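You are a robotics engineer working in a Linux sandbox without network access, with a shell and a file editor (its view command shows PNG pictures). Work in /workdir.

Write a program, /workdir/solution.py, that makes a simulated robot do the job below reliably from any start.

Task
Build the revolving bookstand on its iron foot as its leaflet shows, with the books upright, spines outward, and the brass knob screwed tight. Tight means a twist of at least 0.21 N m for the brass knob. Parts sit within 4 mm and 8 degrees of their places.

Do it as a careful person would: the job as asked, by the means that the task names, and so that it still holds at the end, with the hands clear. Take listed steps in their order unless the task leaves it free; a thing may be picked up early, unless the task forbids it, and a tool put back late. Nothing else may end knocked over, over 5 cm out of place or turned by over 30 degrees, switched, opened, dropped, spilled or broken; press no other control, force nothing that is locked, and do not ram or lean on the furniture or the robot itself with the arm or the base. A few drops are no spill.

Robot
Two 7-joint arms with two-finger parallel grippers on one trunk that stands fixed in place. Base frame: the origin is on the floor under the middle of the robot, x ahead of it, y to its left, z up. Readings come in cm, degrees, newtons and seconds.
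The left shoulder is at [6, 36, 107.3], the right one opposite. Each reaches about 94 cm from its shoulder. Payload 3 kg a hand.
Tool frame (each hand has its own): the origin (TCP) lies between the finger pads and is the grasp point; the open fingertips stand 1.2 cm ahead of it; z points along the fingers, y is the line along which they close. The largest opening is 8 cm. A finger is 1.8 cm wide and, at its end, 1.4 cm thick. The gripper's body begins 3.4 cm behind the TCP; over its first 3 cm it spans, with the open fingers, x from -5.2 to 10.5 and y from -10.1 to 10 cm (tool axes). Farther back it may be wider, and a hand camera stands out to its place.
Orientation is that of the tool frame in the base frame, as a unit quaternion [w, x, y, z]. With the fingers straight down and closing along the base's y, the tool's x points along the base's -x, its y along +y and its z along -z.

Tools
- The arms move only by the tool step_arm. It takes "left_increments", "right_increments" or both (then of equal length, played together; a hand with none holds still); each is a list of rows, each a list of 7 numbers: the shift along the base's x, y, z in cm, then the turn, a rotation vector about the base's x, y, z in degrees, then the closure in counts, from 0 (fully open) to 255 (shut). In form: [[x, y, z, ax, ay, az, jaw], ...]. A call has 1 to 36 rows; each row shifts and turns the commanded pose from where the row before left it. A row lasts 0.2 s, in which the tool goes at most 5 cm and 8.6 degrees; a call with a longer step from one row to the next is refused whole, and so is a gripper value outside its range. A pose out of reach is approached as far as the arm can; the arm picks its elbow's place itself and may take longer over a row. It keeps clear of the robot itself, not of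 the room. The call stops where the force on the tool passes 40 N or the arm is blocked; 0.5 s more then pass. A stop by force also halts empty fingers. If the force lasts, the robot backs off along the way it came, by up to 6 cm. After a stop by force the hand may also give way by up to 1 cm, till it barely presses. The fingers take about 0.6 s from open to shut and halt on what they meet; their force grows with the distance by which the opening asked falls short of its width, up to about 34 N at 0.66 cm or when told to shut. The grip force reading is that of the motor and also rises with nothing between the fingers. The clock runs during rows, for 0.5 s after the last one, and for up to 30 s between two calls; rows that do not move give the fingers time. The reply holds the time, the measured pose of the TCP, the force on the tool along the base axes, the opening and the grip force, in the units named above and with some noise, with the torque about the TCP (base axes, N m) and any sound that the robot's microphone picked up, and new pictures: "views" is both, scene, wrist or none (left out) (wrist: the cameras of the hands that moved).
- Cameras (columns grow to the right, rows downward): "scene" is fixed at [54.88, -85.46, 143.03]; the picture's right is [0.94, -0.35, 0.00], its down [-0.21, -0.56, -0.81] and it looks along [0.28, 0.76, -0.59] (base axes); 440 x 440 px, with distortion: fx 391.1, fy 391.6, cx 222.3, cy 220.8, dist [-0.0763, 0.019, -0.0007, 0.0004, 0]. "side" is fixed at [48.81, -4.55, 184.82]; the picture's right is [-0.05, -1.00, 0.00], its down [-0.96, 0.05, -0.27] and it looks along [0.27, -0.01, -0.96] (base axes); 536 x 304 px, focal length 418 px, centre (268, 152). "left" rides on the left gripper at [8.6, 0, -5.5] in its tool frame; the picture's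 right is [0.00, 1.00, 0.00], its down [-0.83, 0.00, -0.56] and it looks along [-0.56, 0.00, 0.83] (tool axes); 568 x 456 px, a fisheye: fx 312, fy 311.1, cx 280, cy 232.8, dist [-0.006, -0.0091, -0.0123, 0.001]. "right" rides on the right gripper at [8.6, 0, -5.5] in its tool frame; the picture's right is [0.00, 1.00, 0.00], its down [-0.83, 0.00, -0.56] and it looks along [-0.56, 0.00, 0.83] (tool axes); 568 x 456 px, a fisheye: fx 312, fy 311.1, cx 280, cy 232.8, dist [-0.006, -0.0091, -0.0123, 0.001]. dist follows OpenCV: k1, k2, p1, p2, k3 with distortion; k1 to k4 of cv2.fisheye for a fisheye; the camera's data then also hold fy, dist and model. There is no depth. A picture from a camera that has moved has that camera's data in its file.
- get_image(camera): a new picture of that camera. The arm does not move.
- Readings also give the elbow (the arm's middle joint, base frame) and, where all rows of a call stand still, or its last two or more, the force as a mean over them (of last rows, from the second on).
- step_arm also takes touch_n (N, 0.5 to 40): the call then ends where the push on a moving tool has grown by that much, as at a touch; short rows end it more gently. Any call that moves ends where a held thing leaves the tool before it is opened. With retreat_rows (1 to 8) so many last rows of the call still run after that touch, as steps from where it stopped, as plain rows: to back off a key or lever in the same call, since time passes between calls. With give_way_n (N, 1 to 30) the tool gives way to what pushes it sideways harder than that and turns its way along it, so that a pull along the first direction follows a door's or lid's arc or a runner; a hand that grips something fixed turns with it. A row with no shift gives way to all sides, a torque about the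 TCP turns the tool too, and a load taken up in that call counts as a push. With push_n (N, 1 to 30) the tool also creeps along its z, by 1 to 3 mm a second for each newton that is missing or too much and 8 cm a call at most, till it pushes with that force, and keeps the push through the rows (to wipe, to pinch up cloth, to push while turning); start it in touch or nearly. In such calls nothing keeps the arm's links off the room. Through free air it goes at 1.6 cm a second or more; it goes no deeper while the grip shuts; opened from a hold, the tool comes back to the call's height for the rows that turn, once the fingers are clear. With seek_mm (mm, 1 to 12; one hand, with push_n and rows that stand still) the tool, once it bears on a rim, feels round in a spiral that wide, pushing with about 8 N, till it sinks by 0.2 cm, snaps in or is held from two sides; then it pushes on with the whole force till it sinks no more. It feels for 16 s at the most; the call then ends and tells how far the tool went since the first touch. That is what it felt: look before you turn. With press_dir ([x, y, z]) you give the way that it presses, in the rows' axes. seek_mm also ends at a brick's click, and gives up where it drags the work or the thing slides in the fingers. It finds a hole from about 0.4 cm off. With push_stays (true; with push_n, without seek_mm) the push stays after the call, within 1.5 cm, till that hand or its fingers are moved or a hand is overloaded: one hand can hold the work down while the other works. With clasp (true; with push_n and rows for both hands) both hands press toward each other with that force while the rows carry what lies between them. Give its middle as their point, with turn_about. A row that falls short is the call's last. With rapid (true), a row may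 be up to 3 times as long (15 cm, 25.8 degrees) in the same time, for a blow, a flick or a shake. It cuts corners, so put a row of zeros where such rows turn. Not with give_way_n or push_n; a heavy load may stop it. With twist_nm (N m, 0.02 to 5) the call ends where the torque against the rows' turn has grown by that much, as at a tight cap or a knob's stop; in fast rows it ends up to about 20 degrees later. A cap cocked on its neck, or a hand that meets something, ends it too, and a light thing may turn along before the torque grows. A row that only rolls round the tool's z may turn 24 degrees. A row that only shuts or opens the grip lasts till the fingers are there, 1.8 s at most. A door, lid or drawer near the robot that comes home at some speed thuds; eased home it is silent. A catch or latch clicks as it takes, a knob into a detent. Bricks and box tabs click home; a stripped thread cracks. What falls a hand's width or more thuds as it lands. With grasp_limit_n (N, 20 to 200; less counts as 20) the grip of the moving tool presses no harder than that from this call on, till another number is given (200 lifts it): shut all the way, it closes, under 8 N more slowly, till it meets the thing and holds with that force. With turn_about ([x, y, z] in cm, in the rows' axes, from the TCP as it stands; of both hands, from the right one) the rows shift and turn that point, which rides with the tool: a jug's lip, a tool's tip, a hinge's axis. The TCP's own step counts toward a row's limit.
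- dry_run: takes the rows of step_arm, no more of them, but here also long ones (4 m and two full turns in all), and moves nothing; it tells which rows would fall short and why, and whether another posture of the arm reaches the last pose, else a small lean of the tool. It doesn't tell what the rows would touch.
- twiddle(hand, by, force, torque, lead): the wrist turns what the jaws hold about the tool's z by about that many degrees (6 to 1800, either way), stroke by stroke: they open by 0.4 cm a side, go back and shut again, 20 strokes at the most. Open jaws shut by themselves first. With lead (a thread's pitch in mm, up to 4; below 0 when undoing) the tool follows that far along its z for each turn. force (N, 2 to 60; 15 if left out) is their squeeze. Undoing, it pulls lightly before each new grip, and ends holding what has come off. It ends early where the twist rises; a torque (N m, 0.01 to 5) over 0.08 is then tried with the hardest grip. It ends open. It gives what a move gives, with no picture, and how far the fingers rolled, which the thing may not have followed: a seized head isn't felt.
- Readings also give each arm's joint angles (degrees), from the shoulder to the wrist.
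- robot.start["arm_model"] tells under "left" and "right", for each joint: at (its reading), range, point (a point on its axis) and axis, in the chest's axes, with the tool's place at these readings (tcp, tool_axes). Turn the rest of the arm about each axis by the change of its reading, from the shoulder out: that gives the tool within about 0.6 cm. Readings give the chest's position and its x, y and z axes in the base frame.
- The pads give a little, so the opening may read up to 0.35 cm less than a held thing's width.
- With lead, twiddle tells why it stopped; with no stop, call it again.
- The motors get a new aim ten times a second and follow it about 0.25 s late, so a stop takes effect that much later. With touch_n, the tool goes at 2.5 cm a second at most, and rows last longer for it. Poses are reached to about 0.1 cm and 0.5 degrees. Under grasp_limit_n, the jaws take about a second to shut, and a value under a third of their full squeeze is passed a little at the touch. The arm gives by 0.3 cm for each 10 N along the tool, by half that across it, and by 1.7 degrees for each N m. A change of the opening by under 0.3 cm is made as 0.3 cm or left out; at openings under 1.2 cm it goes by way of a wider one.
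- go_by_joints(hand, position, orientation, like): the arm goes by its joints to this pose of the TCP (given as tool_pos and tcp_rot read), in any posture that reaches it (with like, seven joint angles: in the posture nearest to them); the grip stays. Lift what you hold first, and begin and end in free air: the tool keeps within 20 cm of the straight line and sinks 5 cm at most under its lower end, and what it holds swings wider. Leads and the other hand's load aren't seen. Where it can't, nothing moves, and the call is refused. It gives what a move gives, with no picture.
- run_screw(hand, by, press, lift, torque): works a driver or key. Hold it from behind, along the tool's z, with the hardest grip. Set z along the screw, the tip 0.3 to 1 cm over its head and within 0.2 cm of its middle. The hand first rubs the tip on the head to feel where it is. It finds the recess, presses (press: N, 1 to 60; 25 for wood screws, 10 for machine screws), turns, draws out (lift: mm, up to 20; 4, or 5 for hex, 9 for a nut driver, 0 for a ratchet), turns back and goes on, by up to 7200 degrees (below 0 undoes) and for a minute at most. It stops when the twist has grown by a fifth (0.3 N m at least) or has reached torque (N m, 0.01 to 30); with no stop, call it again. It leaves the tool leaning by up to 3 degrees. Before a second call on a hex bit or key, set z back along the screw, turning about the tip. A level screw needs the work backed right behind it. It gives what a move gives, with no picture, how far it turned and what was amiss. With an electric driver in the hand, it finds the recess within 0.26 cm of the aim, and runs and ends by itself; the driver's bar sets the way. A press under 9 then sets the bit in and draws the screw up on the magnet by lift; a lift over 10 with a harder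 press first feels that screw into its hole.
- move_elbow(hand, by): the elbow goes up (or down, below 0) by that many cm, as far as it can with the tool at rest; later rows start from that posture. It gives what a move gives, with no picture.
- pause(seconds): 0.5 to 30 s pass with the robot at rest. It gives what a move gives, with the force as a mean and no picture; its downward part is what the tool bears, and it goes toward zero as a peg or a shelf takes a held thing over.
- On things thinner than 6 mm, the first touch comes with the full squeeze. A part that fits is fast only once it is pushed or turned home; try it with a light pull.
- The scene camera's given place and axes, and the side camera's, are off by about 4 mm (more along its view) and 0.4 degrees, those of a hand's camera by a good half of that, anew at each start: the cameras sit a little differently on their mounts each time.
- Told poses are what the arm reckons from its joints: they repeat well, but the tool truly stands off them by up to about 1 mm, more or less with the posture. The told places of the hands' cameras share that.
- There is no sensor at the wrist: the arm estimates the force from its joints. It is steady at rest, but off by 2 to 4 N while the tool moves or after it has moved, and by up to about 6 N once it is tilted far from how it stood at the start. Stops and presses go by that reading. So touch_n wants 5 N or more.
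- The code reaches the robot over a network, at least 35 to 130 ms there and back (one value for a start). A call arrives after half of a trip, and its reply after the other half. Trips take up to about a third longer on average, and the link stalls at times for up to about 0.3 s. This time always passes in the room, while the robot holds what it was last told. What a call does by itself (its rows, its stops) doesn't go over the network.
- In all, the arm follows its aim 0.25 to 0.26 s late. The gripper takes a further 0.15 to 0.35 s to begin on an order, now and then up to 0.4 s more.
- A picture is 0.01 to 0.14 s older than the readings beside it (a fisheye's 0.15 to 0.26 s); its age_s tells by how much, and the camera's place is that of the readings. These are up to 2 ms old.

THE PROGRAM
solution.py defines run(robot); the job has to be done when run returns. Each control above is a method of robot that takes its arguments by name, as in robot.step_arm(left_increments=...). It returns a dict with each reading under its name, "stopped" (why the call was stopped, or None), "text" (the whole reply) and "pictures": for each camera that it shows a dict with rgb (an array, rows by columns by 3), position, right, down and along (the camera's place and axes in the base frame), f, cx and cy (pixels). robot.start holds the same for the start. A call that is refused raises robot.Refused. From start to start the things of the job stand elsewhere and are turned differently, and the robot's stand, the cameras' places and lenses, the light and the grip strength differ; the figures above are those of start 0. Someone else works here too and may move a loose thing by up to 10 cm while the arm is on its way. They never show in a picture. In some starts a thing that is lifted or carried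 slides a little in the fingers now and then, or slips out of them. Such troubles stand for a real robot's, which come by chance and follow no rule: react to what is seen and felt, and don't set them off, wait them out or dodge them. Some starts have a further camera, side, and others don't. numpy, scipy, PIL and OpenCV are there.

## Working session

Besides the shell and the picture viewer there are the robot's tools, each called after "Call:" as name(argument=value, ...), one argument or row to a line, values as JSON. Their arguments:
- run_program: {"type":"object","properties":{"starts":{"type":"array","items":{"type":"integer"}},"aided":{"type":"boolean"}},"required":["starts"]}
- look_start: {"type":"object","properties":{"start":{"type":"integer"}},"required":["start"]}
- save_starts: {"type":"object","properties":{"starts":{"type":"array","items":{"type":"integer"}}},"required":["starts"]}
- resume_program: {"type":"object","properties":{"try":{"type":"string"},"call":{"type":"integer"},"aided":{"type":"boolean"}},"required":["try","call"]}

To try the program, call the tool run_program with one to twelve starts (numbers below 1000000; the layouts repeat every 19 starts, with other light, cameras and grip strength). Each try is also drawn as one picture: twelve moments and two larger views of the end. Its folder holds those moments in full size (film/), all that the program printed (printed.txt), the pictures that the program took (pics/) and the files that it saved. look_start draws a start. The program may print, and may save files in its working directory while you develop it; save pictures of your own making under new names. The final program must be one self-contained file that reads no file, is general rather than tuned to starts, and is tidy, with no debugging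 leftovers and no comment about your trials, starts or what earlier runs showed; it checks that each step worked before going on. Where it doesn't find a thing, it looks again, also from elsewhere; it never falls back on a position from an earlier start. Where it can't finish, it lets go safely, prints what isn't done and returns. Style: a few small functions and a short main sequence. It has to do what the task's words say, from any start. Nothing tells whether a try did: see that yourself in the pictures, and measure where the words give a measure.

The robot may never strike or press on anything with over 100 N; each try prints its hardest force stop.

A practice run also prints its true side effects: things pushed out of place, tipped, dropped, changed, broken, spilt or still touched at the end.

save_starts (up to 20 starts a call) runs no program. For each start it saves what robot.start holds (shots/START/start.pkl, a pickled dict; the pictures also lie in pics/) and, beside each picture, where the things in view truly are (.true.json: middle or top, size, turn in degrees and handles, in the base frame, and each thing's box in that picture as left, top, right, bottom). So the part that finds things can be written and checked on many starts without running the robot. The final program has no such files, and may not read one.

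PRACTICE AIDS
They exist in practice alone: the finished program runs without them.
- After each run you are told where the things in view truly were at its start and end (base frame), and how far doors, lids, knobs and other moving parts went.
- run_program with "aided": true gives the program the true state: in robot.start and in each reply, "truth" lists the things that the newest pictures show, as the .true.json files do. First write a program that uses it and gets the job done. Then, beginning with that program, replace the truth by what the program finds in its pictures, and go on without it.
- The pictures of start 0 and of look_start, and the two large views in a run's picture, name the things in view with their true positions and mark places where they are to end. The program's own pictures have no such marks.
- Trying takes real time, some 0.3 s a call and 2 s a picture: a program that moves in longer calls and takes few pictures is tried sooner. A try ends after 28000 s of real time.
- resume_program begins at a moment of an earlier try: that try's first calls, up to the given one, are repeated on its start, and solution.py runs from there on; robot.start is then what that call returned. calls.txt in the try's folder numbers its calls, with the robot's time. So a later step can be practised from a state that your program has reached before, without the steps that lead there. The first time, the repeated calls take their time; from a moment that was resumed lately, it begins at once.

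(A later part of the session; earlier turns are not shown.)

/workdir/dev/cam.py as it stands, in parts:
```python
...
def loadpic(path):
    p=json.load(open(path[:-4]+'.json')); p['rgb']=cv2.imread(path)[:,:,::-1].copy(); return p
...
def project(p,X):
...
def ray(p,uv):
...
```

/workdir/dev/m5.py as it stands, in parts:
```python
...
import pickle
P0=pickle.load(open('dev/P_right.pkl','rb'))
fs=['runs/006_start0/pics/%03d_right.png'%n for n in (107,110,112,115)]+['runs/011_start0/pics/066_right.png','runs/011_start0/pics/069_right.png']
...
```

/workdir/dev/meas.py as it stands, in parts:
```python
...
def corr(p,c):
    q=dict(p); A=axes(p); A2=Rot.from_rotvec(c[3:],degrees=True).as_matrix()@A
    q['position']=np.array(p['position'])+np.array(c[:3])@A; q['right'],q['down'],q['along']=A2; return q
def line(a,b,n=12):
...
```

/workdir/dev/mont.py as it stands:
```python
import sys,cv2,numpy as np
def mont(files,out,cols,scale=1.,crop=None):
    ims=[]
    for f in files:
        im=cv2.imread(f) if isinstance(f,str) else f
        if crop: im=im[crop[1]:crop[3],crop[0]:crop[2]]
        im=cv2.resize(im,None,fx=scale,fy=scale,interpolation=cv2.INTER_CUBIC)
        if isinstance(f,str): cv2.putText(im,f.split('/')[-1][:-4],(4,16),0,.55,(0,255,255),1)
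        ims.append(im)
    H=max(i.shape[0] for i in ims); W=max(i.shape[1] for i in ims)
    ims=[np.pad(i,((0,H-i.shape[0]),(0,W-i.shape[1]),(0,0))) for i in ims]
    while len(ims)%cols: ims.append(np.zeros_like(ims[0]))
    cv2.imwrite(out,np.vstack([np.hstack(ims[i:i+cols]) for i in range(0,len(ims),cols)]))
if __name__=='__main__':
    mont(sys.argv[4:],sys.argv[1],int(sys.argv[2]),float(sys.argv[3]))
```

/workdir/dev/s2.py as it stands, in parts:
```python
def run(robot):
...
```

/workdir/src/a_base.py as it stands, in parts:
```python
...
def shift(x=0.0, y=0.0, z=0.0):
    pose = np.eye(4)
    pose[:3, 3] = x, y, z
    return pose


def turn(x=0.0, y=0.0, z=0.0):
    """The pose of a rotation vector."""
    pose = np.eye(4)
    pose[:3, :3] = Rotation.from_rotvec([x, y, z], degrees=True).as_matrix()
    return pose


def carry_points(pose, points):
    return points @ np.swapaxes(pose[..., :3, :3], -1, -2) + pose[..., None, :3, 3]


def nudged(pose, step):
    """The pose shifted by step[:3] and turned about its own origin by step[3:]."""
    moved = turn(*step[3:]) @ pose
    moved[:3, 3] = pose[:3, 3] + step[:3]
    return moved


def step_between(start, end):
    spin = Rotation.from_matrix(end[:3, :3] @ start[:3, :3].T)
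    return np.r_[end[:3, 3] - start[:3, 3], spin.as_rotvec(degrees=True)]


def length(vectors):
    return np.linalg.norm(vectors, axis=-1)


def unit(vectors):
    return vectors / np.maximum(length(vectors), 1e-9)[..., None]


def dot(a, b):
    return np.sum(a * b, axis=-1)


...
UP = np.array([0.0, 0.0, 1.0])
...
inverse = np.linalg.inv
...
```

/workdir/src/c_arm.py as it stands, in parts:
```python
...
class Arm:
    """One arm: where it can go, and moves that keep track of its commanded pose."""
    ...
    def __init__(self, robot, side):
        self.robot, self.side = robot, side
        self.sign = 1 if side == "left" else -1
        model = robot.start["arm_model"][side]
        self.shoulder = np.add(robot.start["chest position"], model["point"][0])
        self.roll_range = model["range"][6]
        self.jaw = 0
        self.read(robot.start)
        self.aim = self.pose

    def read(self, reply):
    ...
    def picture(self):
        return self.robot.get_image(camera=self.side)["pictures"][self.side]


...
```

View /workdir/v/a.png

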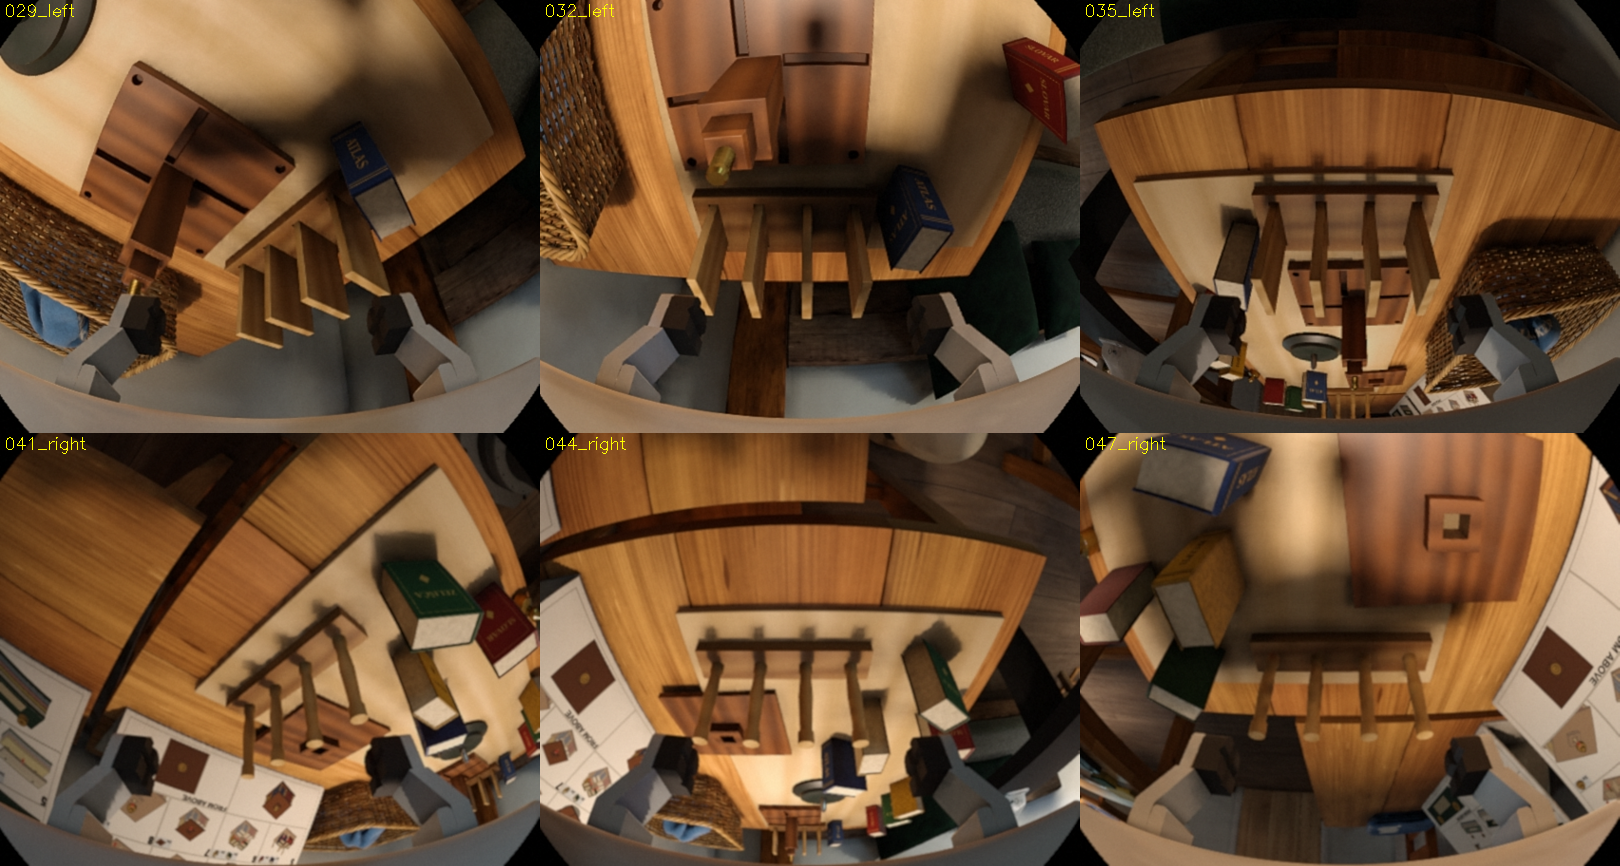

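```bash
cd /workdir; cat > dev/m7.py <<'E'
import sys,pickle; sys.path.insert(0,'dev')
from meas import *
P=pickle.load(open('dev/P_right.pkl','rb')); c=[P['c%d'%i] for i in range(6)]
def side(p,x,y,z0,z1,w,s):
    d=np.array([x,y])-p['position'][:2]; d/=np.linalg.norm(d); a=np.arange(-w,w,1/s); z=np.arange(z1,z0,-1/s); A,Z=np.meshgrid(a,z)
    uv=project(p,np.stack([x+A*d[1],y-A*d[0],Z],-1)).astype(np.float32); im=cv2.remap(p['rgb'][:,:,::-1],uv[...,0],uv[...,1],cv2.INTER_CUBIC); im=(255*(im/255.)**.6).astype(np.uint8)
    for j in np.arange(np.ceil(z0),z1):
        for k in(-1,-.5,0,.5,1): cv2.drawMarker(im,(int((k+w)*s),int((z1-j)*s)),(0,255,0),0,4)
        cv2.putText(im,str(int(j)),(0,int((z1-j)*s)+4),0,.4,(0,255,255),1)
    return im
ims=[]
for n,x in(('041',73.5),('041',77.8),('044',77.8),('047',77.8),('049',73.5)):
    ims.append(side(corr(loadpic(f'runs/021_start0/pics/{n}_right.png'),c),x,-42,74.5,86,2,60))
mont(ims,'v/a.png',5)
import glob
fs=sorted(glob.glob('runs/016_start19/pics/0[78]*_right.png'))+['runs/018_start19/pics/139_right.png']; print(fs)
ims=[]
for f in fs:
    im=cv2.imread(f); ims.append(im)
mont(ims,'v/b.png',4,.6)
E
python3 dev/m7.py; ls runs/009*/pics | tr '\n' ' '
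```

```text
['runs/016_start19/pics/076_right.png', 'runs/016_start19/pics/078_right.png', 'runs/016_start19/pics/080_right.png', 'runs/016_start19/pics/083_right.png', 'runs/016_start19/pics/085_right.png', 'runs/016_start19/pics/088_right.png', 'runs/018_start19/pics/139_right.png']
094_side.json 094_side.png 101_right.json 101_right.png 105_right.json 105_right.png 109_right.json 109_right.png 110_side.json 110_side.png 116_right.json 116_right.png 117_side.json 117_side.png 121_right.json 121_right.png 122_side.json 122_side.png 133_right.json 133_right.png 135_right.json 135_right.png 152_left.json 152_left.png 
```

View /workdir/v/a.png

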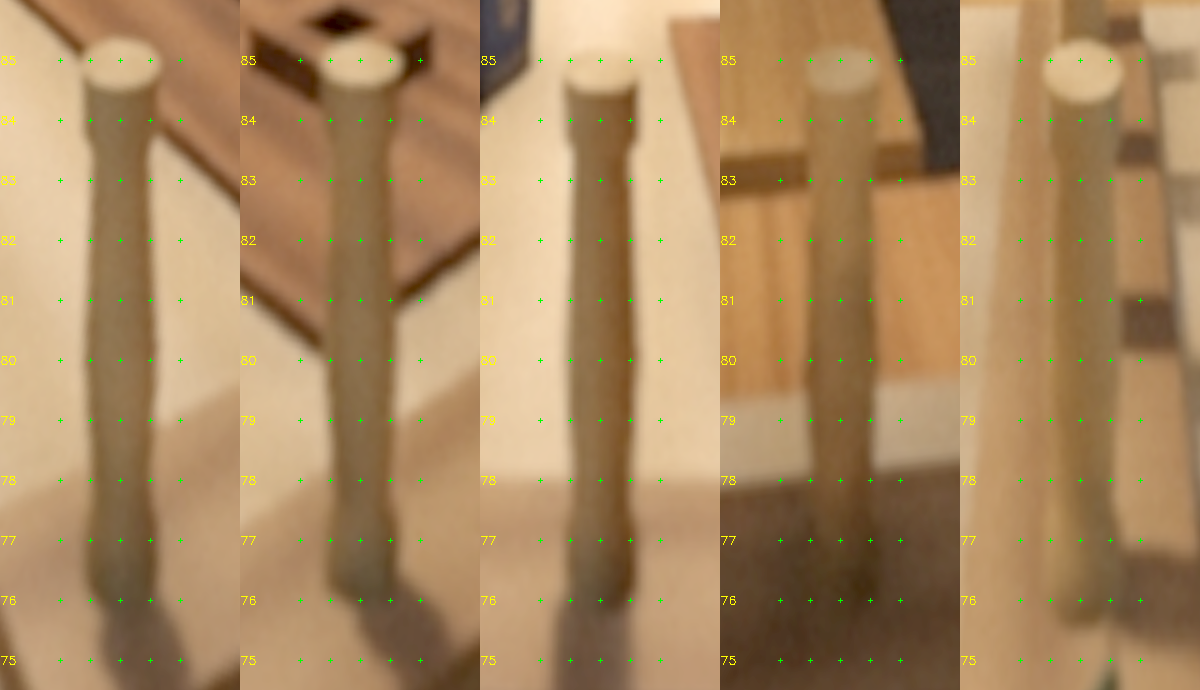

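View /workdir/v/b.png

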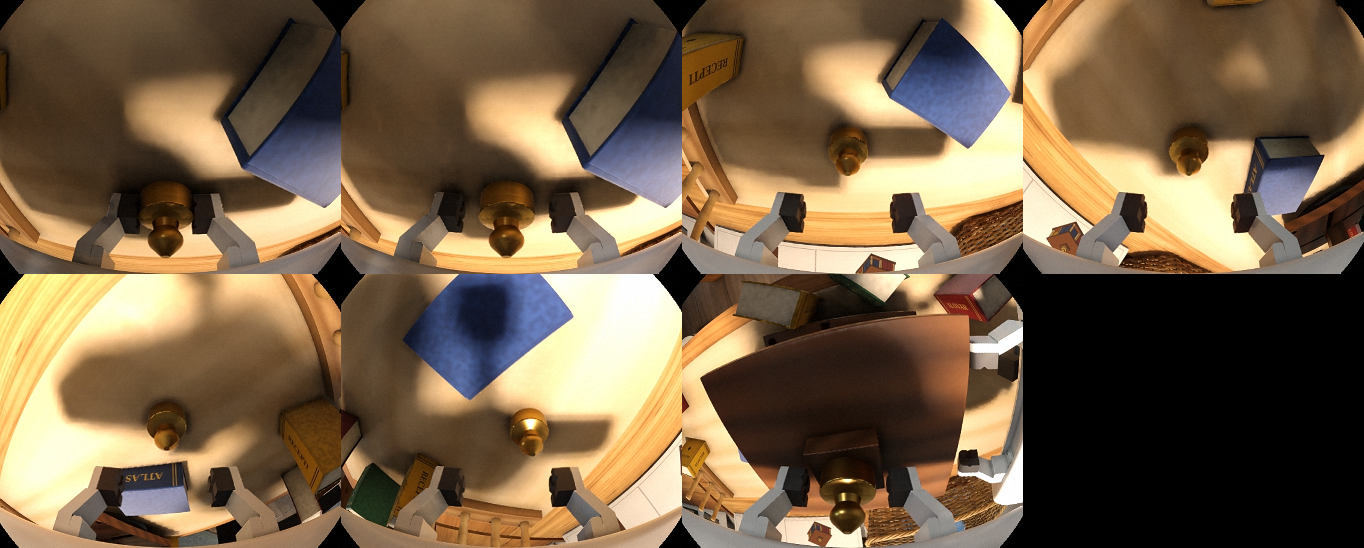

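```bash
cd /workdir; cat > src/b_shapes.py <<'E'


# ---------------------------------------------------------------- shapes

MAT = 74.9
ROUND = np.array([(np.cos(a), np.sin(a)) for a in np.radians(np.arange(0, 360, 15))])
SQUARE = np.array([(1, 1), (-1, 1), (-1, -1), (1, -1)], float)


def box_points(middle, half, spacing):
    """Points all over the faces of a box."""
    ticks = [np.linspace(-h, h, int(2 * h / spacing) + 2) for h in half]
    grid = np.stack(np.meshgrid(*ticks), -1).reshape(-1, 3)
    return middle + grid[(np.abs(grid) >= half).any(1)]


class Shape:
    """A part's edges, points on its surface, and boxes inside it that hide what lies behind.

    A body is an outline, scaled by a profile of (size, height) from bottom to top. A mark is the
    rim (outline, height) of a hole. The part looks the same after each turn by period."""

    def __init__(self, period, bodies, marks=()):
        self.period, self.edges, self.cloud, self.cores = period, [], [], []
        for outline, profile in bodies:
            self.add_body(outline, np.array([(0, profile[0][1]), *profile, (0, profile[-1][1])], float))
        for outline, height in marks:
            corners = np.c_[outline, np.full(len(outline), height)]
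            for start, end in zip(corners, np.roll(corners, -1, 0)):
                self.add_edge(start, end, UP, UP, True)
        self.points, self.tangents, self.one_face, self.other_face, self.sharp, self.weights = (
            np.array(column) for column in zip(*self.edges))
        self.cloud, self.cores = np.vstack(self.cloud), np.array(self.cores)
        self.height = self.cloud[:, 2].max()

    def add_edge(self, start, end, one_face, other_face, sharp=False):
        span = length(end - start)
        count = int(np.ceil(span / 0.6))
        for share in (np.arange(count) + 0.5) / max(count, 1):
            self.edges.append((start + share * (end - start), unit(end - start), one_face, other_face,
                               sharp or one_face @ other_face < 0.6, span / count))

    def add_body(self, outline, profile):
        mesh = np.array([np.c_[size * outline, np.full(len(outline), z)] for size, z in profile])
        ahead = np.roll(mesh, -1, 1)
        faces = unit(np.cross(ahead[1:] - mesh[:-1], mesh[1:] - ahead[:-1]))
        for i, k in np.ndindex(faces.shape[:2]):
            if i:
                self.add_edge(mesh[i, k], ahead[i, k], faces[i - 1, k], faces[i, k])
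            if profile[i + 1, 1] > profile[i, 1]:
                self.add_edge(mesh[i, k], mesh[i + 1, k], faces[i, k - 1], faces[i, k])
            quad = np.array([[mesh[i, k], ahead[i, k]], [mesh[i + 1, k], ahead[i + 1, k]]])
            across, along = (int(length(np.diff(quad, axis=axis)).max() / 0.22) + 2 for axis in (1, 0))
            self.cloud.append(np.linspace(*np.linspace(quad[:, 0], quad[:, 1], across, axis=1), along).reshape(-1, 3))
        inner = outline.max(0) * (1 if len(outline) == 4 else 0.68)
        for (size, low), (next_size, high) in zip(profile, profile[1:]):
            if high > low + 0.3:
                self.cores.append([(0, 0, (low + high) / 2), (*inner * min(size, next_size), (high - low) / 2)])

    def outline(self, pose, eye):
        """Points, tangents and lengths of the edges that face the eye."""
        sight = carry_points(inverse(pose), eye[None]) - self.points
        one, other = dot(self.one_face, sight) > 0, dot(self.other_face, sight) > 0
        shown = np.where(self.sharp, one | other, one != other)
        return carry_points(pose, self.points[shown]), self.tangents[shown] @ pose[:3, :3].T, self.weights[shown]

    def resting(self, rotation, floor=MAT):
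        return shift(z=floor - (self.cloud @ rotation[2, :3]).min()) @ rotation


def slab(width, thickness, height):
    return Shape(180, [(SQUARE * [width / 2, thickness / 2], [(1, 0), (1, height)])])


QUARTERS = [turn(z=90 * k) for k in range(4)]
SOCKETS = [(outline @ quarter[:2, :2].T, 1.4) for quarter in QUARTERS
           for outline in (SQUARE * [2.835, 0.435] + [4.475, 1.095], ROUND * 0.4 + 6.6)]
SHAPES = {
    "shelf": Shape(90, [(SQUARE, [(7.5, 0), (7.5, 1.4), (1.5, 1.4), (1.5, 10), (0.88, 10), (0.88, 12)]),
                        (ROUND, [(0.36, 12), (0.36, 13.4)])], SOCKETS),
    "top": Shape(90, [(SQUARE, [(7.5, 0), (7.5, 0.77), (2, 0.77), (2, 2.17)])], [(SQUARE * 0.93, 2.17)]),
    "foot": Shape(0, [(ROUND, [(6.2, 0), (6.2, 0.45), (4.5, 2.05), (0.6, 2.05), (0.6, 5.1)])]),
    "book": slab(5.5, 3, 7.6),
    "divider": slab(5.6, 0.8, 9.5),
    "post": Shape(0, [(ROUND, [(0.36, 0), (0.36, 0.9), (0.6, 0.9), (0.6, 2), (0.47, 2.3), (0.58, 4.8),
                               (0.47, 8.05), (0.6, 8.3), (0.6, 9.4)])]),
    "knob": Shape(0, [(ROUND, [(1.5, 0), (1.5, 1.4), (0.6, 1.7), (0.55, 2.1), (0.85, 2.7), (0.7, 3.1), (0.15, 3.6)])]),
}


def hand_boxes(opening):
    """The hand as boxes (middle, half size) in its tool frame."""
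    boxes = [[(0, 0, -7), (2.1, 10.3, 3.6)], [(-3.7, 0, -6.7), (1.6, 2, 2.1)], [(8.95, 0, -6.9), (1.75, 1.3, 1.95)],
             [(0, 0, -15), (4.6, 4.6, 4.5)]]
    for side in (1, -1):
        for out, z, half in ((0.75, 0.2, (0.9, 0.75, 1.02)), (1.4, -1.4, (1, 0.8, 0.6)), (1.75, -2.7, (1.1, 0.95, 0.7))):
            boxes.append([(0, side * (opening / 2 + out), z), half])
    return np.array(boxes)


class Part:
    def __init__(self, kind, pose, colour=None):
        self.kind, self.shape, self.pose, self.colour = kind, SHAPES[kind], pose, colour
        self.support = 0.0

    def __str__(self):
        return f"{self.colour} {self.kind}" if self.colour else self.kind

    def middle(self):
        return self.pose[:3, 3] + self.pose[:3, 2] * self.shape.height / 2

    def cloud(self):
        return carry_points(self.pose, self.shape.cloud)
E
cat > src/c_vision.py <<'E'


# ---------------------------------------------------------------- seeing

def hidden(eye, points, pose, boxes, margin=-0.04):
    """Which points the boxes, given in the frame of pose, hide from the eye."""
    back = inverse(pose)
    start = carry_points(back, eye[None])
    rays = (carry_points(back, points) - start + 1e-9)[:, None]
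    low, high = ((boxes[:, 0] + side * (boxes[:, 1] + margin) - start) / rays for side in (-1, 1))
    enter, leave = np.minimum(low, high).max(-1), np.maximum(low, high).min(-1)
    return ((enter < leave) & (enter < 1) & (enter > 0)).any(1)


class View:
    """A picture of a hand's fisheye camera."""

    def __init__(self, picture, arm):
        self.arm, self.hand, self.fingers = arm, arm.pose, hand_boxes(arm.opening)
        self.rgb = np.asarray(picture["rgb"])
        self.focus, self.centre = np.array([picture["f"], picture["fy"]]), np.array([picture["cx"], picture["cy"]])
        self.angles = np.linspace(0, 1.25, 200)
        self.radii = self.angles * np.polyval([*picture["dist"][::-1], 1], self.angles ** 2)
        left, _, right = np.linalg.svd(np.array([picture["right"], picture["down"], picture["along"]]).T)
        self.told = shift(*picture["position"])
        self.told[:3, :3] = left @ right
        self.smooth = cv2.GaussianBlur(self.rgb.astype(np.float32), (0, 0), 0.7)
        self.slopes = [cv2.Scharr(self.smooth, -1, *order, scale=1 / 32) for order in ((1, 0), (0, 1))]
        self.faint = 2 + 0.025 * cv2.GaussianBlur(self.smooth.max(2), (0, 0), 3)

    @property
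    def camera(self):
        return self.told @ self.arm.mount

    @property
    def eye(self):
        return self.camera[:3, 3]

    def project(self, points):
        local = (points - self.eye) @ self.camera[:3, :3]
        radius = np.interp(np.arctan2(length(local[:, :2]), local[:, 2]), self.angles, self.radii)
        return self.centre + self.focus * unit(local[:, :2]) * radius[:, None]

    def rays(self, pixels):
        flat = (pixels - self.centre) / self.focus
        angle = np.interp(length(flat), self.radii, self.angles)
        return np.c_[unit(flat) * np.sin(angle)[:, None], np.cos(angle)] @ self.camera[:3, :3].T

    def shows(self, points, parts=()):
        """Which points are in the picture, near enough, and behind neither the hand nor the parts."""
        pixels, eye = self.project(points), self.eye
        shown = ((pixels > 4) & (pixels < np.array(self.rgb.shape[1::-1]) - 5)).all(1)
        shown &= (length((pixels - self.centre) / self.focus) < 1.02) & (length(points - eye) < 55)
        shown[shown] = ~hidden(eye, points[shown], self.hand, self.fingers, 0.08)
        for part in parts:
            if shown.any() and (length(np.cross(unit(points[shown] - eye), part.middle() - eye)) < 13).any():
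                shown[shown] = ~hidden(eye, points[shown], part.pose, part.shape.cores)
        return shown

    @staticmethod
    def sample(image, pixels):
        return cv2.remap(image, pixels.astype(np.float32), None, cv2.INTER_CUBIC, borderMode=cv2.BORDER_REPLICATE)

    def find_edges(self, points, tangents, reach):
        """Seek each edge within reach pixels: normals, offsets along them, pixel sizes, clearness from 0 to 1."""
        normals = unit(np.cross(points - self.eye, tangents))
        pixels = self.project(points)
        along = unit(self.project(points + 0.01 * tangents) - pixels)
        across = along[:, ::-1] * [1, -1]
        size = 0.01 / dot(self.project(points + 0.01 * normals) - pixels, across)
        steps = np.arange(-reach - 1, reach + 2)
        line = pixels[:, None] + steps[:, None] * across[:, None]
        slopes = np.stack([sum(self.sample(slope, line + k * along[:, None]) for k in (-1.5, 0, 1.5)) / 3
                           for slope in self.slopes], -1)
        strength, skew = (length(dot(slopes, way[:, None, None])) for way in (across, along))
        clear = np.clip((strength - skew) / self.sample(self.faint, pixels[:, None]), 0, None)[:, 1:-1] ** 2
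        before, here, after = strength[:, :-2], strength[:, 1:-1], strength[:, 2:]
        clear = clear / (1 + clear) * (here > before) * (here >= after)
        offsets = steps[1:-1] + (before - after) / np.minimum(2 * (before + after - 2 * here), -1e-6)
        best = np.arange(len(points)), np.argmax(clear / (1 + (offsets / (0.7 * reach)) ** 2), 1)
        return normals, np.where(clear[best] > 0, offsets[best], 0) * size, np.abs(size), clear[best]


RESTING = (1, 1, 0.02, 0.05, 0.05, 10)
LOOSE = (1, 1, 1, 10, 10, 10)
MOUNT_PLAY = (0.1, 0.1, 0.1, 0.15, 0.15, 0.15)


def fit(parts, views, scene=(), play=RESTING, reaches=(5, 4, 3, 2, 2), calibrate=False):
    """Move the parts till their edges lie on those in the views, and rate how many of them do.

    play says how far each may have shifted and turned. With calibrate the cameras' mounts are fitted too."""
    arms = list({view.arm.side: view.arm for view in views}.values()) if calibrate else []
    starts = [part.pose for part in parts] + [np.eye(4)] * len(arms)
    stiffness = 1 / np.r_[np.broadcast_to(play, (len(parts), 6)).ravel(), np.tile(MOUNT_PLAY, len(arms))] ** 2
    for step, reach in enumerate(reaches):
        if step in (0, len(reaches) - 2):
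            seen = visible_edges(parts, views, scene)
        now = [part.pose for part in parts] + [arm.mount for arm in arms]
        matrix, pull = np.diag(stiffness), stiffness * np.concatenate(list(map(step_between, now, starts)))
        found, total = np.zeros(len(parts)), np.full(len(parts), 2.0)
        for index, view, points, tangents, weights in seen:
            pose = parts[index].pose
            points = carry_points(pose, points)
            normals, offsets, size, clear = view.find_edges(points, tangents @ pose[:3, :3].T, reach)
            slopes, slots = np.c_[normals, np.radians(np.cross(points - pose[:3, 3], normals))], 6 * index + np.arange(6)
            if calibrate:
                told = view.told[:3, :3]
                slopes = np.c_[slopes, -normals @ told, -np.radians(np.cross(points - view.eye, normals)) @ told]
                slots = np.r_[slots, 6 * (len(parts) + arms.index(view.arm)) + np.arange(6)]
            trust = weights * clear / (0.5 * size) ** 2 / (1 + (offsets / (0.3 * reach * size)) ** 2)
            matrix[np.ix_(slots, slots)] += slopes.T * trust @ slopes
            pull[slots] += slopes.T * trust @ offsets
            found[index] += weights * clear @ np.exp(-(offsets / (size + 0.04)) ** 2)
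            total[index] += weights.sum()
        steps = np.linalg.solve(matrix, pull).reshape(-1, 6)
        for part, change, support in zip(parts, steps, found / total):
            part.pose, part.support = nudged(part.pose, change), support
        for arm, change in zip(arms, steps[len(parts):]):
            arm.mount = nudged(arm.mount, change)


def visible_edges(parts, views, scene):
    """For each part and view, the edges to be seen, in the part's own frame."""
    seen = []
    for (index, part), view in itertools.product(enumerate(parts), views):
        points, tangents, weights = part.shape.outline(part.pose, view.eye)
        shown = view.shows(points, dict.fromkeys([*parts, *scene]))
        if shown.any():
            back = inverse(part.pose)
            seen.append((index, view, carry_points(back, points[shown]), tangents[shown] @ back[:3, :3].T, weights[shown]))
    return seen


CORNER, CELL, CELLS = np.array([50.0, -60.0]), 0.25, (200, 420)
GRID = CORNER + CELL * np.stack(np.indices(CELLS), -1)


def cells_of(points):
    index = np.round((points[..., :2] - CORNER) / CELL).astype(int)
    return tuple(np.clip(index[..., k], 0, CELLS[k] - 1) for k in (0, 1))


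class Sweep:
    """Where, on each level over the bench, the views agree on an edge of each direction."""

    BINS = 12

    def __init__(self, views):
        self.levels, votes = {}, []
        for view in views:
            slope_x, slope_y = (np.int16(16 * slope / view.faint[..., None]) for slope in view.slopes)
            rows, columns = np.nonzero(cv2.Canny(slope_x, slope_y, 5, 11, L2gradient=True))
            pixels, slopes = np.c_[columns, rows], np.stack([slope_x[rows, columns], slope_y[rows, columns]], -1) / 16
            slopes = slopes[np.arange(len(rows)), length(slopes).argmax(1)]
            rays, beside = view.rays(pixels), view.rays(pixels + unit(slopes[:, ::-1] * [1, -1]))
            keep = (rays[:, 2] < -0.45) & view.shows(view.eye + 25 * rays)
            rays, beside = (-ray[keep] / ray[keep, 2:] for ray in (rays, beside))
            clear = dot(slopes, slopes)[keep]
            votes.append((np.tile(view.eye, (len(rays), 1)), rays, self.bin(beside - rays),
                          length(beside - rays) * clear / (0.5 + clear)))
        self.eyes, self.rays, self.bins, self.weights = map(np.concatenate, zip(*votes))
        spots = np.c_[GRID[::4, ::4].reshape(-1, 2), np.full(GRID[::4, ::4, 0].size, MAT + 4)]
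        cover = sum(view.shows(spots) for view in views).reshape(GRID[::4, ::4, 0].shape)
        self.cover = cv2.resize(cv2.blur(np.float32(np.maximum(cover, 3)), (7, 7)), CELLS[::-1])

    def bin(self, directions):
        return np.round(np.arctan2(directions[:, 1], directions[:, 0]) / np.pi * self.BINS).astype(int) % self.BINS

    def level(self, index):
        if index not in self.levels:
            drop = self.eyes[:, 2] - index * CELL
            cells = np.ravel_multi_index((self.bins, *cells_of(self.eyes + self.rays * drop[:, None])), (self.BINS, *CELLS))
            votes = np.bincount(cells, self.weights * drop / CELL, self.BINS * self.cover.size).reshape(-1, *CELLS)
            votes = np.pad(np.float32(votes[:, 1:-1, 1:-1]), ((0, 0), (1, 1), (1, 1))) / self.cover
            votes = votes + 0.6 * (np.roll(votes, 1, 0) + np.roll(votes, -1, 0))
            votes = [cv2.GaussianBlur(v, (0, 0), 0.8) - cv2.GaussianBlur(v, (0, 0), 3) for v in votes]
            self.levels[index] = np.pad(np.clip(np.array(votes) * 400, -100, 100).astype(np.int8), ((0, 0), (60, 60), (60, 60)))
        return self.levels[index]

    def score(self, shape, pose):
        """How well the shape's edges, seen from above, meet the votes with the pose shifted to each cell."""
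        points, tangents, weights = shape.outline(pose, 1000 * UP + [1, 2, 0])
        weights = weights * length(tangents[:, :2]) ** 4
        picks = np.searchsorted(np.cumsum(weights), (np.arange(48) + 0.5) / 48 * weights.sum())
        total = np.zeros(CELLS, np.int16)
        for (x, y, z), direction in zip(np.round(points[picks] / CELL).astype(int), self.bin(tangents[picks])):
            total += self.level(z)[direction, 60 + x:60 + x + CELLS[0], 60 + y:60 + y + CELLS[1]]
        return total

    def proposals(self, shape, poses, count):
        """The best places for the shape, lying as in one of the poses."""
        best, which = np.zeros(CELLS, np.int16), np.zeros(CELLS, int)
        for index, pose in enumerate(poses):
            score = self.score(shape, pose)
            which[score > best] = index
            best = np.maximum(best, score)
        peaks = np.argwhere((best == ndimage.maximum_filter(best, 7)) & (best > 0))
        peaks = peaks[np.argsort(-best[tuple(peaks.T)])[:count]]
        return [(shift(*GRID[i, j]) @ poses[which[i, j]], best[i, j]) for i, j in peaks]
E
git mv 2>/dev/null; mv src/c_arm.py src/d_arm.py; sed -i 's/        self.jaw = 0$/        self.jaw, self.mount = 0, np.eye(4)/' src/d_arm.py
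cat > dev/build.sh <<'E'
#!/bin/sh
# usage: dev/build.sh out [extra files]
out=$1; shift; cd /workdir; cat src/[a-z]_*.py "$@" > $out
E
chmod +x dev/build.sh
cat > dev/off.py <<'E'
"""offline helpers"""
import sys,os,glob,json,pickle,subprocess,time
sys.path.insert(0,'/workdir/dev')
subprocess.run(['/workdir/dev/build.sh','/tmp/lib_%d.py'%os.getpid()]); exec(compile(open('/tmp/lib_%d.py'%os.getpid()).read(),'/tmp/lib_%d.py'%os.getpid(),'exec'))
from cam import loadpic
from mont import mont
np.set_printoptions(precision=2,suppress=True,linewidth=160)
class FakeRobot:
    start=pickle.load(open('/workdir/shots/0/start.pkl','rb'))
def _camtool():
    p=FakeRobot.start['pictures']['left']; a=Arm(FakeRobot,'left'); return inverse(a.pose)@View(p,a).told
CAMTOOL=_camtool()
def loadviews(files,opening=8,arms=None):
    arms=arms or {s:Arm(FakeRobot,s) for s in('left','right')}; V=[]
    for f in files:
        a=arms['left' if 'left' in os.path.basename(f) else 'right']; p=loadpic(f); a.opening=opening
        v=View(p,a); v.hand=v.told@inverse(CAMTOOL); v.file=f; V.append(v)
    return V,arms
def survey_files(n): return [f for f in sorted(glob.glob(f'/workdir/runs/0[12][90]_start{38+n%19}/pics/*.png')) if '/000_' not in f]
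def truth(n):
    T={}
    for f in glob.glob(f'/workdir/shots/{n%19}/pics/*.true.json'):
        t=json.load(open(f)); t=t['things'] if isinstance(t,dict) else t
        for x in t: T[(x['name'],tuple(x['centre']))]=x
    return list(T.values())
def overlay(view,parts,scene=(),size=400,whole=False):
    uv=[view.project(carry_points(parts[i].pose,p)) for i,v,p,t,w in visible_edges(parts,[view],scene)]
    if not uv and not whole: return None
    uv=np.vstack(uv) if uv else np.zeros((0,2))
    if whole: k=size/568; A=np.array([[k,0,0],[0,k,0]]); dim=(size,int(456*k))
    else:
        c=(uv.min(0)+uv.max(0))/2; h=max(25,(uv.max(0)-uv.min(0)).max()/2+10); k=size/2/h; A=np.array([[k,0,size/2-k*c[0]],[0,k,size/2-k*c[1]]]); dim=(size,size)
    im=cv2.warpAffine((255*(view.rgb[:,:,::-1]/255.)**.75).astype(np.uint8),A,dim,flags=cv2.INTER_CUBIC)
    for u in uv@A[:,:2].T+A[:,2]: cv2.circle(im,(int(u[0]*16),int(u[1]*16)),14,(0,255,0),-1,cv2.LINE_AA,4)
    return im
E
cat > dev/t1.py <<'E'
from off import *
n=int(sys.argv[1]); t=time.time(); V,arms=loadviews(survey_files(n)); print('views',time.time()-t)
t=time.time(); S=Sweep(V); print('sweep',time.time()-t,len(S.rays))
T=truth(n)
for kind,cnt,lift,step in(('shelf',1,0,3),('top',1,0,3),('foot',1,0,0),('book',8,0,6),('divider',4,.2,6),('post',4,.5,0),('knob',1,0,0)):
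    sh=SHAPES[kind]; t=time.time()
    poses=[turn(z=a)@sh.resting(np.eye(4),MAT+lift) for a in (np.arange(0,sh.period,step) if step else [0])]
    pr=S.proposals(sh,poses,cnt+4); t1=time.time()-t; out=[]
    for p,s in pr:
        q=Part(kind,p); fit([q],V)
        d=min([np.hypot(*(q.middle()-x['centre'])[:2]) for x in T if kind in x['name']]+[9])
        out.append('%d:%.2f(%.0f,%.0f)%s'%(s,q.support,*q.pose[:2,3],'*%.2f'%d if d<1 else ''))
    print(kind,'%.1f %.1f'%(t1,time.time()-t-t1),*out)
E
python3 dev/t1.py 2
```

```text
views 0.3910670280456543
sweep 1.0688858032226562 415185
shelf 0.1 0.5 1453:0.49(81,5)*0.26 1037:0.24(82,3) 962:0.23(81,7) 929:0.22(82,2) 859:0.16(91,-45)
top 0.1 0.3 2581:0.54(79,-38) 1653:0.47(81,5) 1204:0.28(84,-38) 1203:0.26(79,-41) 1183:0.30(79,-43)
foot 0.1 0.2 2815:0.56(74,-15)*0.06 699:0.18(81,-37) 624:0.15(81,-40) 621:0.18(78,-37) 537:0.18(78,-42)
book 0.1 0.4 2533:0.52(61,-47)*0.06 2205:0.48(64,-38)*0.08 2177:0.45(64,-26)*0.04 1891:0.25(56,-38) 1884:0.27(56,2) 1882:0.42(64,-32) 1872:0.53(90,-15)*0.24 1853:0.16(72,-55) 1840:0.23(56,-40) 1824:0.21(56,4) 1802:0.19(56,5) 1789:0.16(70,-55)
divider 0.0 0.2 1835:0.38(83,25) 1764:0.22(53,2) 1734:0.18(53,-1) 1719:0.23(53,1) 1641:0.18(86,-37) 1602:0.33(82,-46) 1589:0.11(71,-41) 1568:0.12(71,-43)
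post 0.2 0.2 841:0.35(82,-48)*0.34 819:0.39(87,-48)*0.22 618:0.41(74,-48)*0.19 572:0.27(83,37) 570:0.17(87,37) 567:0.15(84,-46) 524:0.22(63,-45) 522:0.33(83,26)
knob 0.0 0.2 876:0.36(58,-21) 759:0.31(79,-38) 534:0.16(53,-46) 518:0.14(87,11) 518:0.13(87,11)
```

```bash
cd /workdir; cat > dev/t2.py <<'E'
from off import *
def truth_parts(n):
    P=[]
    for x in truth(n):
        kind=[k for k in SHAPES if k in x['name']][0]; z={'divider':.2,'post':.5}.get(kind,0)
        yaw=x['yaw']-(90 if kind=='book' else 0)
        P.append(Part(kind,shift(*x['centre'][:2],MAT+z)@turn(z=yaw),x['name'].split()[0] if kind=='book' else None))
    return P
if __name__=='__main__':
    n=int(sys.argv[1]); V,arms=loadviews(survey_files(n)); P=truth_parts(n); P0=[p.pose for p in P]
    t=time.time(); fit(P,V,calibrate=True,reaches=(6,5,4,3,2,2,2)); print(time.time()-t)
    for a in arms.values(): print(step_between(np.eye(4),a.mount))
    for p,p0 in zip(P,P0): print(p,'%.2f'%p.support,step_between(p0,p.pose))
    ims=[]
    for k in('divider','post','foot','book'):
        Q=[p for p in P if p.kind==k][:4 if k!='book' else 1]
        ims+=[i for i in(overlay(v,Q,P,300) for v in V) if i is not None][:5]
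    mont(ims,'v/a.png',5)
    S=Sweep(V); L=[np.clip(S.level(int(round(z/CELL))).max(0)[60:-60,60:-60]*2.5,0,255).astype(np.uint8)[::-1,::-1] for z in(82.5,84.6)]
    cv2.imwrite('v/b.png',cv2.resize(np.vstack(L),None,fx=2.5,fy=2.5))
E
python3 dev/t2.py 2
```

```text
1.0254426002502441
[-0.15  0.17 -0.71  0.06  0.18 -0.26]
[-0.01  0.02 -0.42 -0.01  0.14 -0.15]
foot 0.86 [-0.01 -0.05  0.02 -0.02 -0.02  0.46]
shelf 0.81 [-0.01 -0.03 -0.05 -0.03 -0.   -0.02]
divider 0.59 [-0.05 -0.09 -0.02  0.01  0.02  0.46]
divider 0.67 [-0.05  0.01 -0.03  0.    0.01  0.11]
divider 0.62 [-0.08  0.02 -0.03  0.03  0.03  1.01]
divider 0.62 [-0.06 -0.11 -0.01 -0.   -0.02  0.32]
post 0.50 [-0.01 -0.06 -0.   -0.    0.    8.57]
post 0.47 [-0.04 -0.12  0.   -0.    0.01 -1.1 ]
post 0.40 [-0.05 -0.04  0.   -0.    0.    7.04]
post 0.48 [-0.05 -0.08 -0.    0.01 -0.    6.07]
red book 0.66 [ 0.   -0.05  0.01  0.02 -0.02  0.14]
red book 0.59 [ 0.01 -0.04  0.02 -0.01 -0.01  0.58]
blue book 0.64 [ 0.01 -0.05  0.03 -0.01 -0.01  0.47]
blue book 0.71 [ 0.   -0.04  0.01  0.02 -0.02  0.04]
yellow book 0.72 [-0.    0.    0.    0.02 -0.02  0.03]
yellow book 0.64 [ 0.   -0.02 -0.   -0.   -0.01 -0.12]
```

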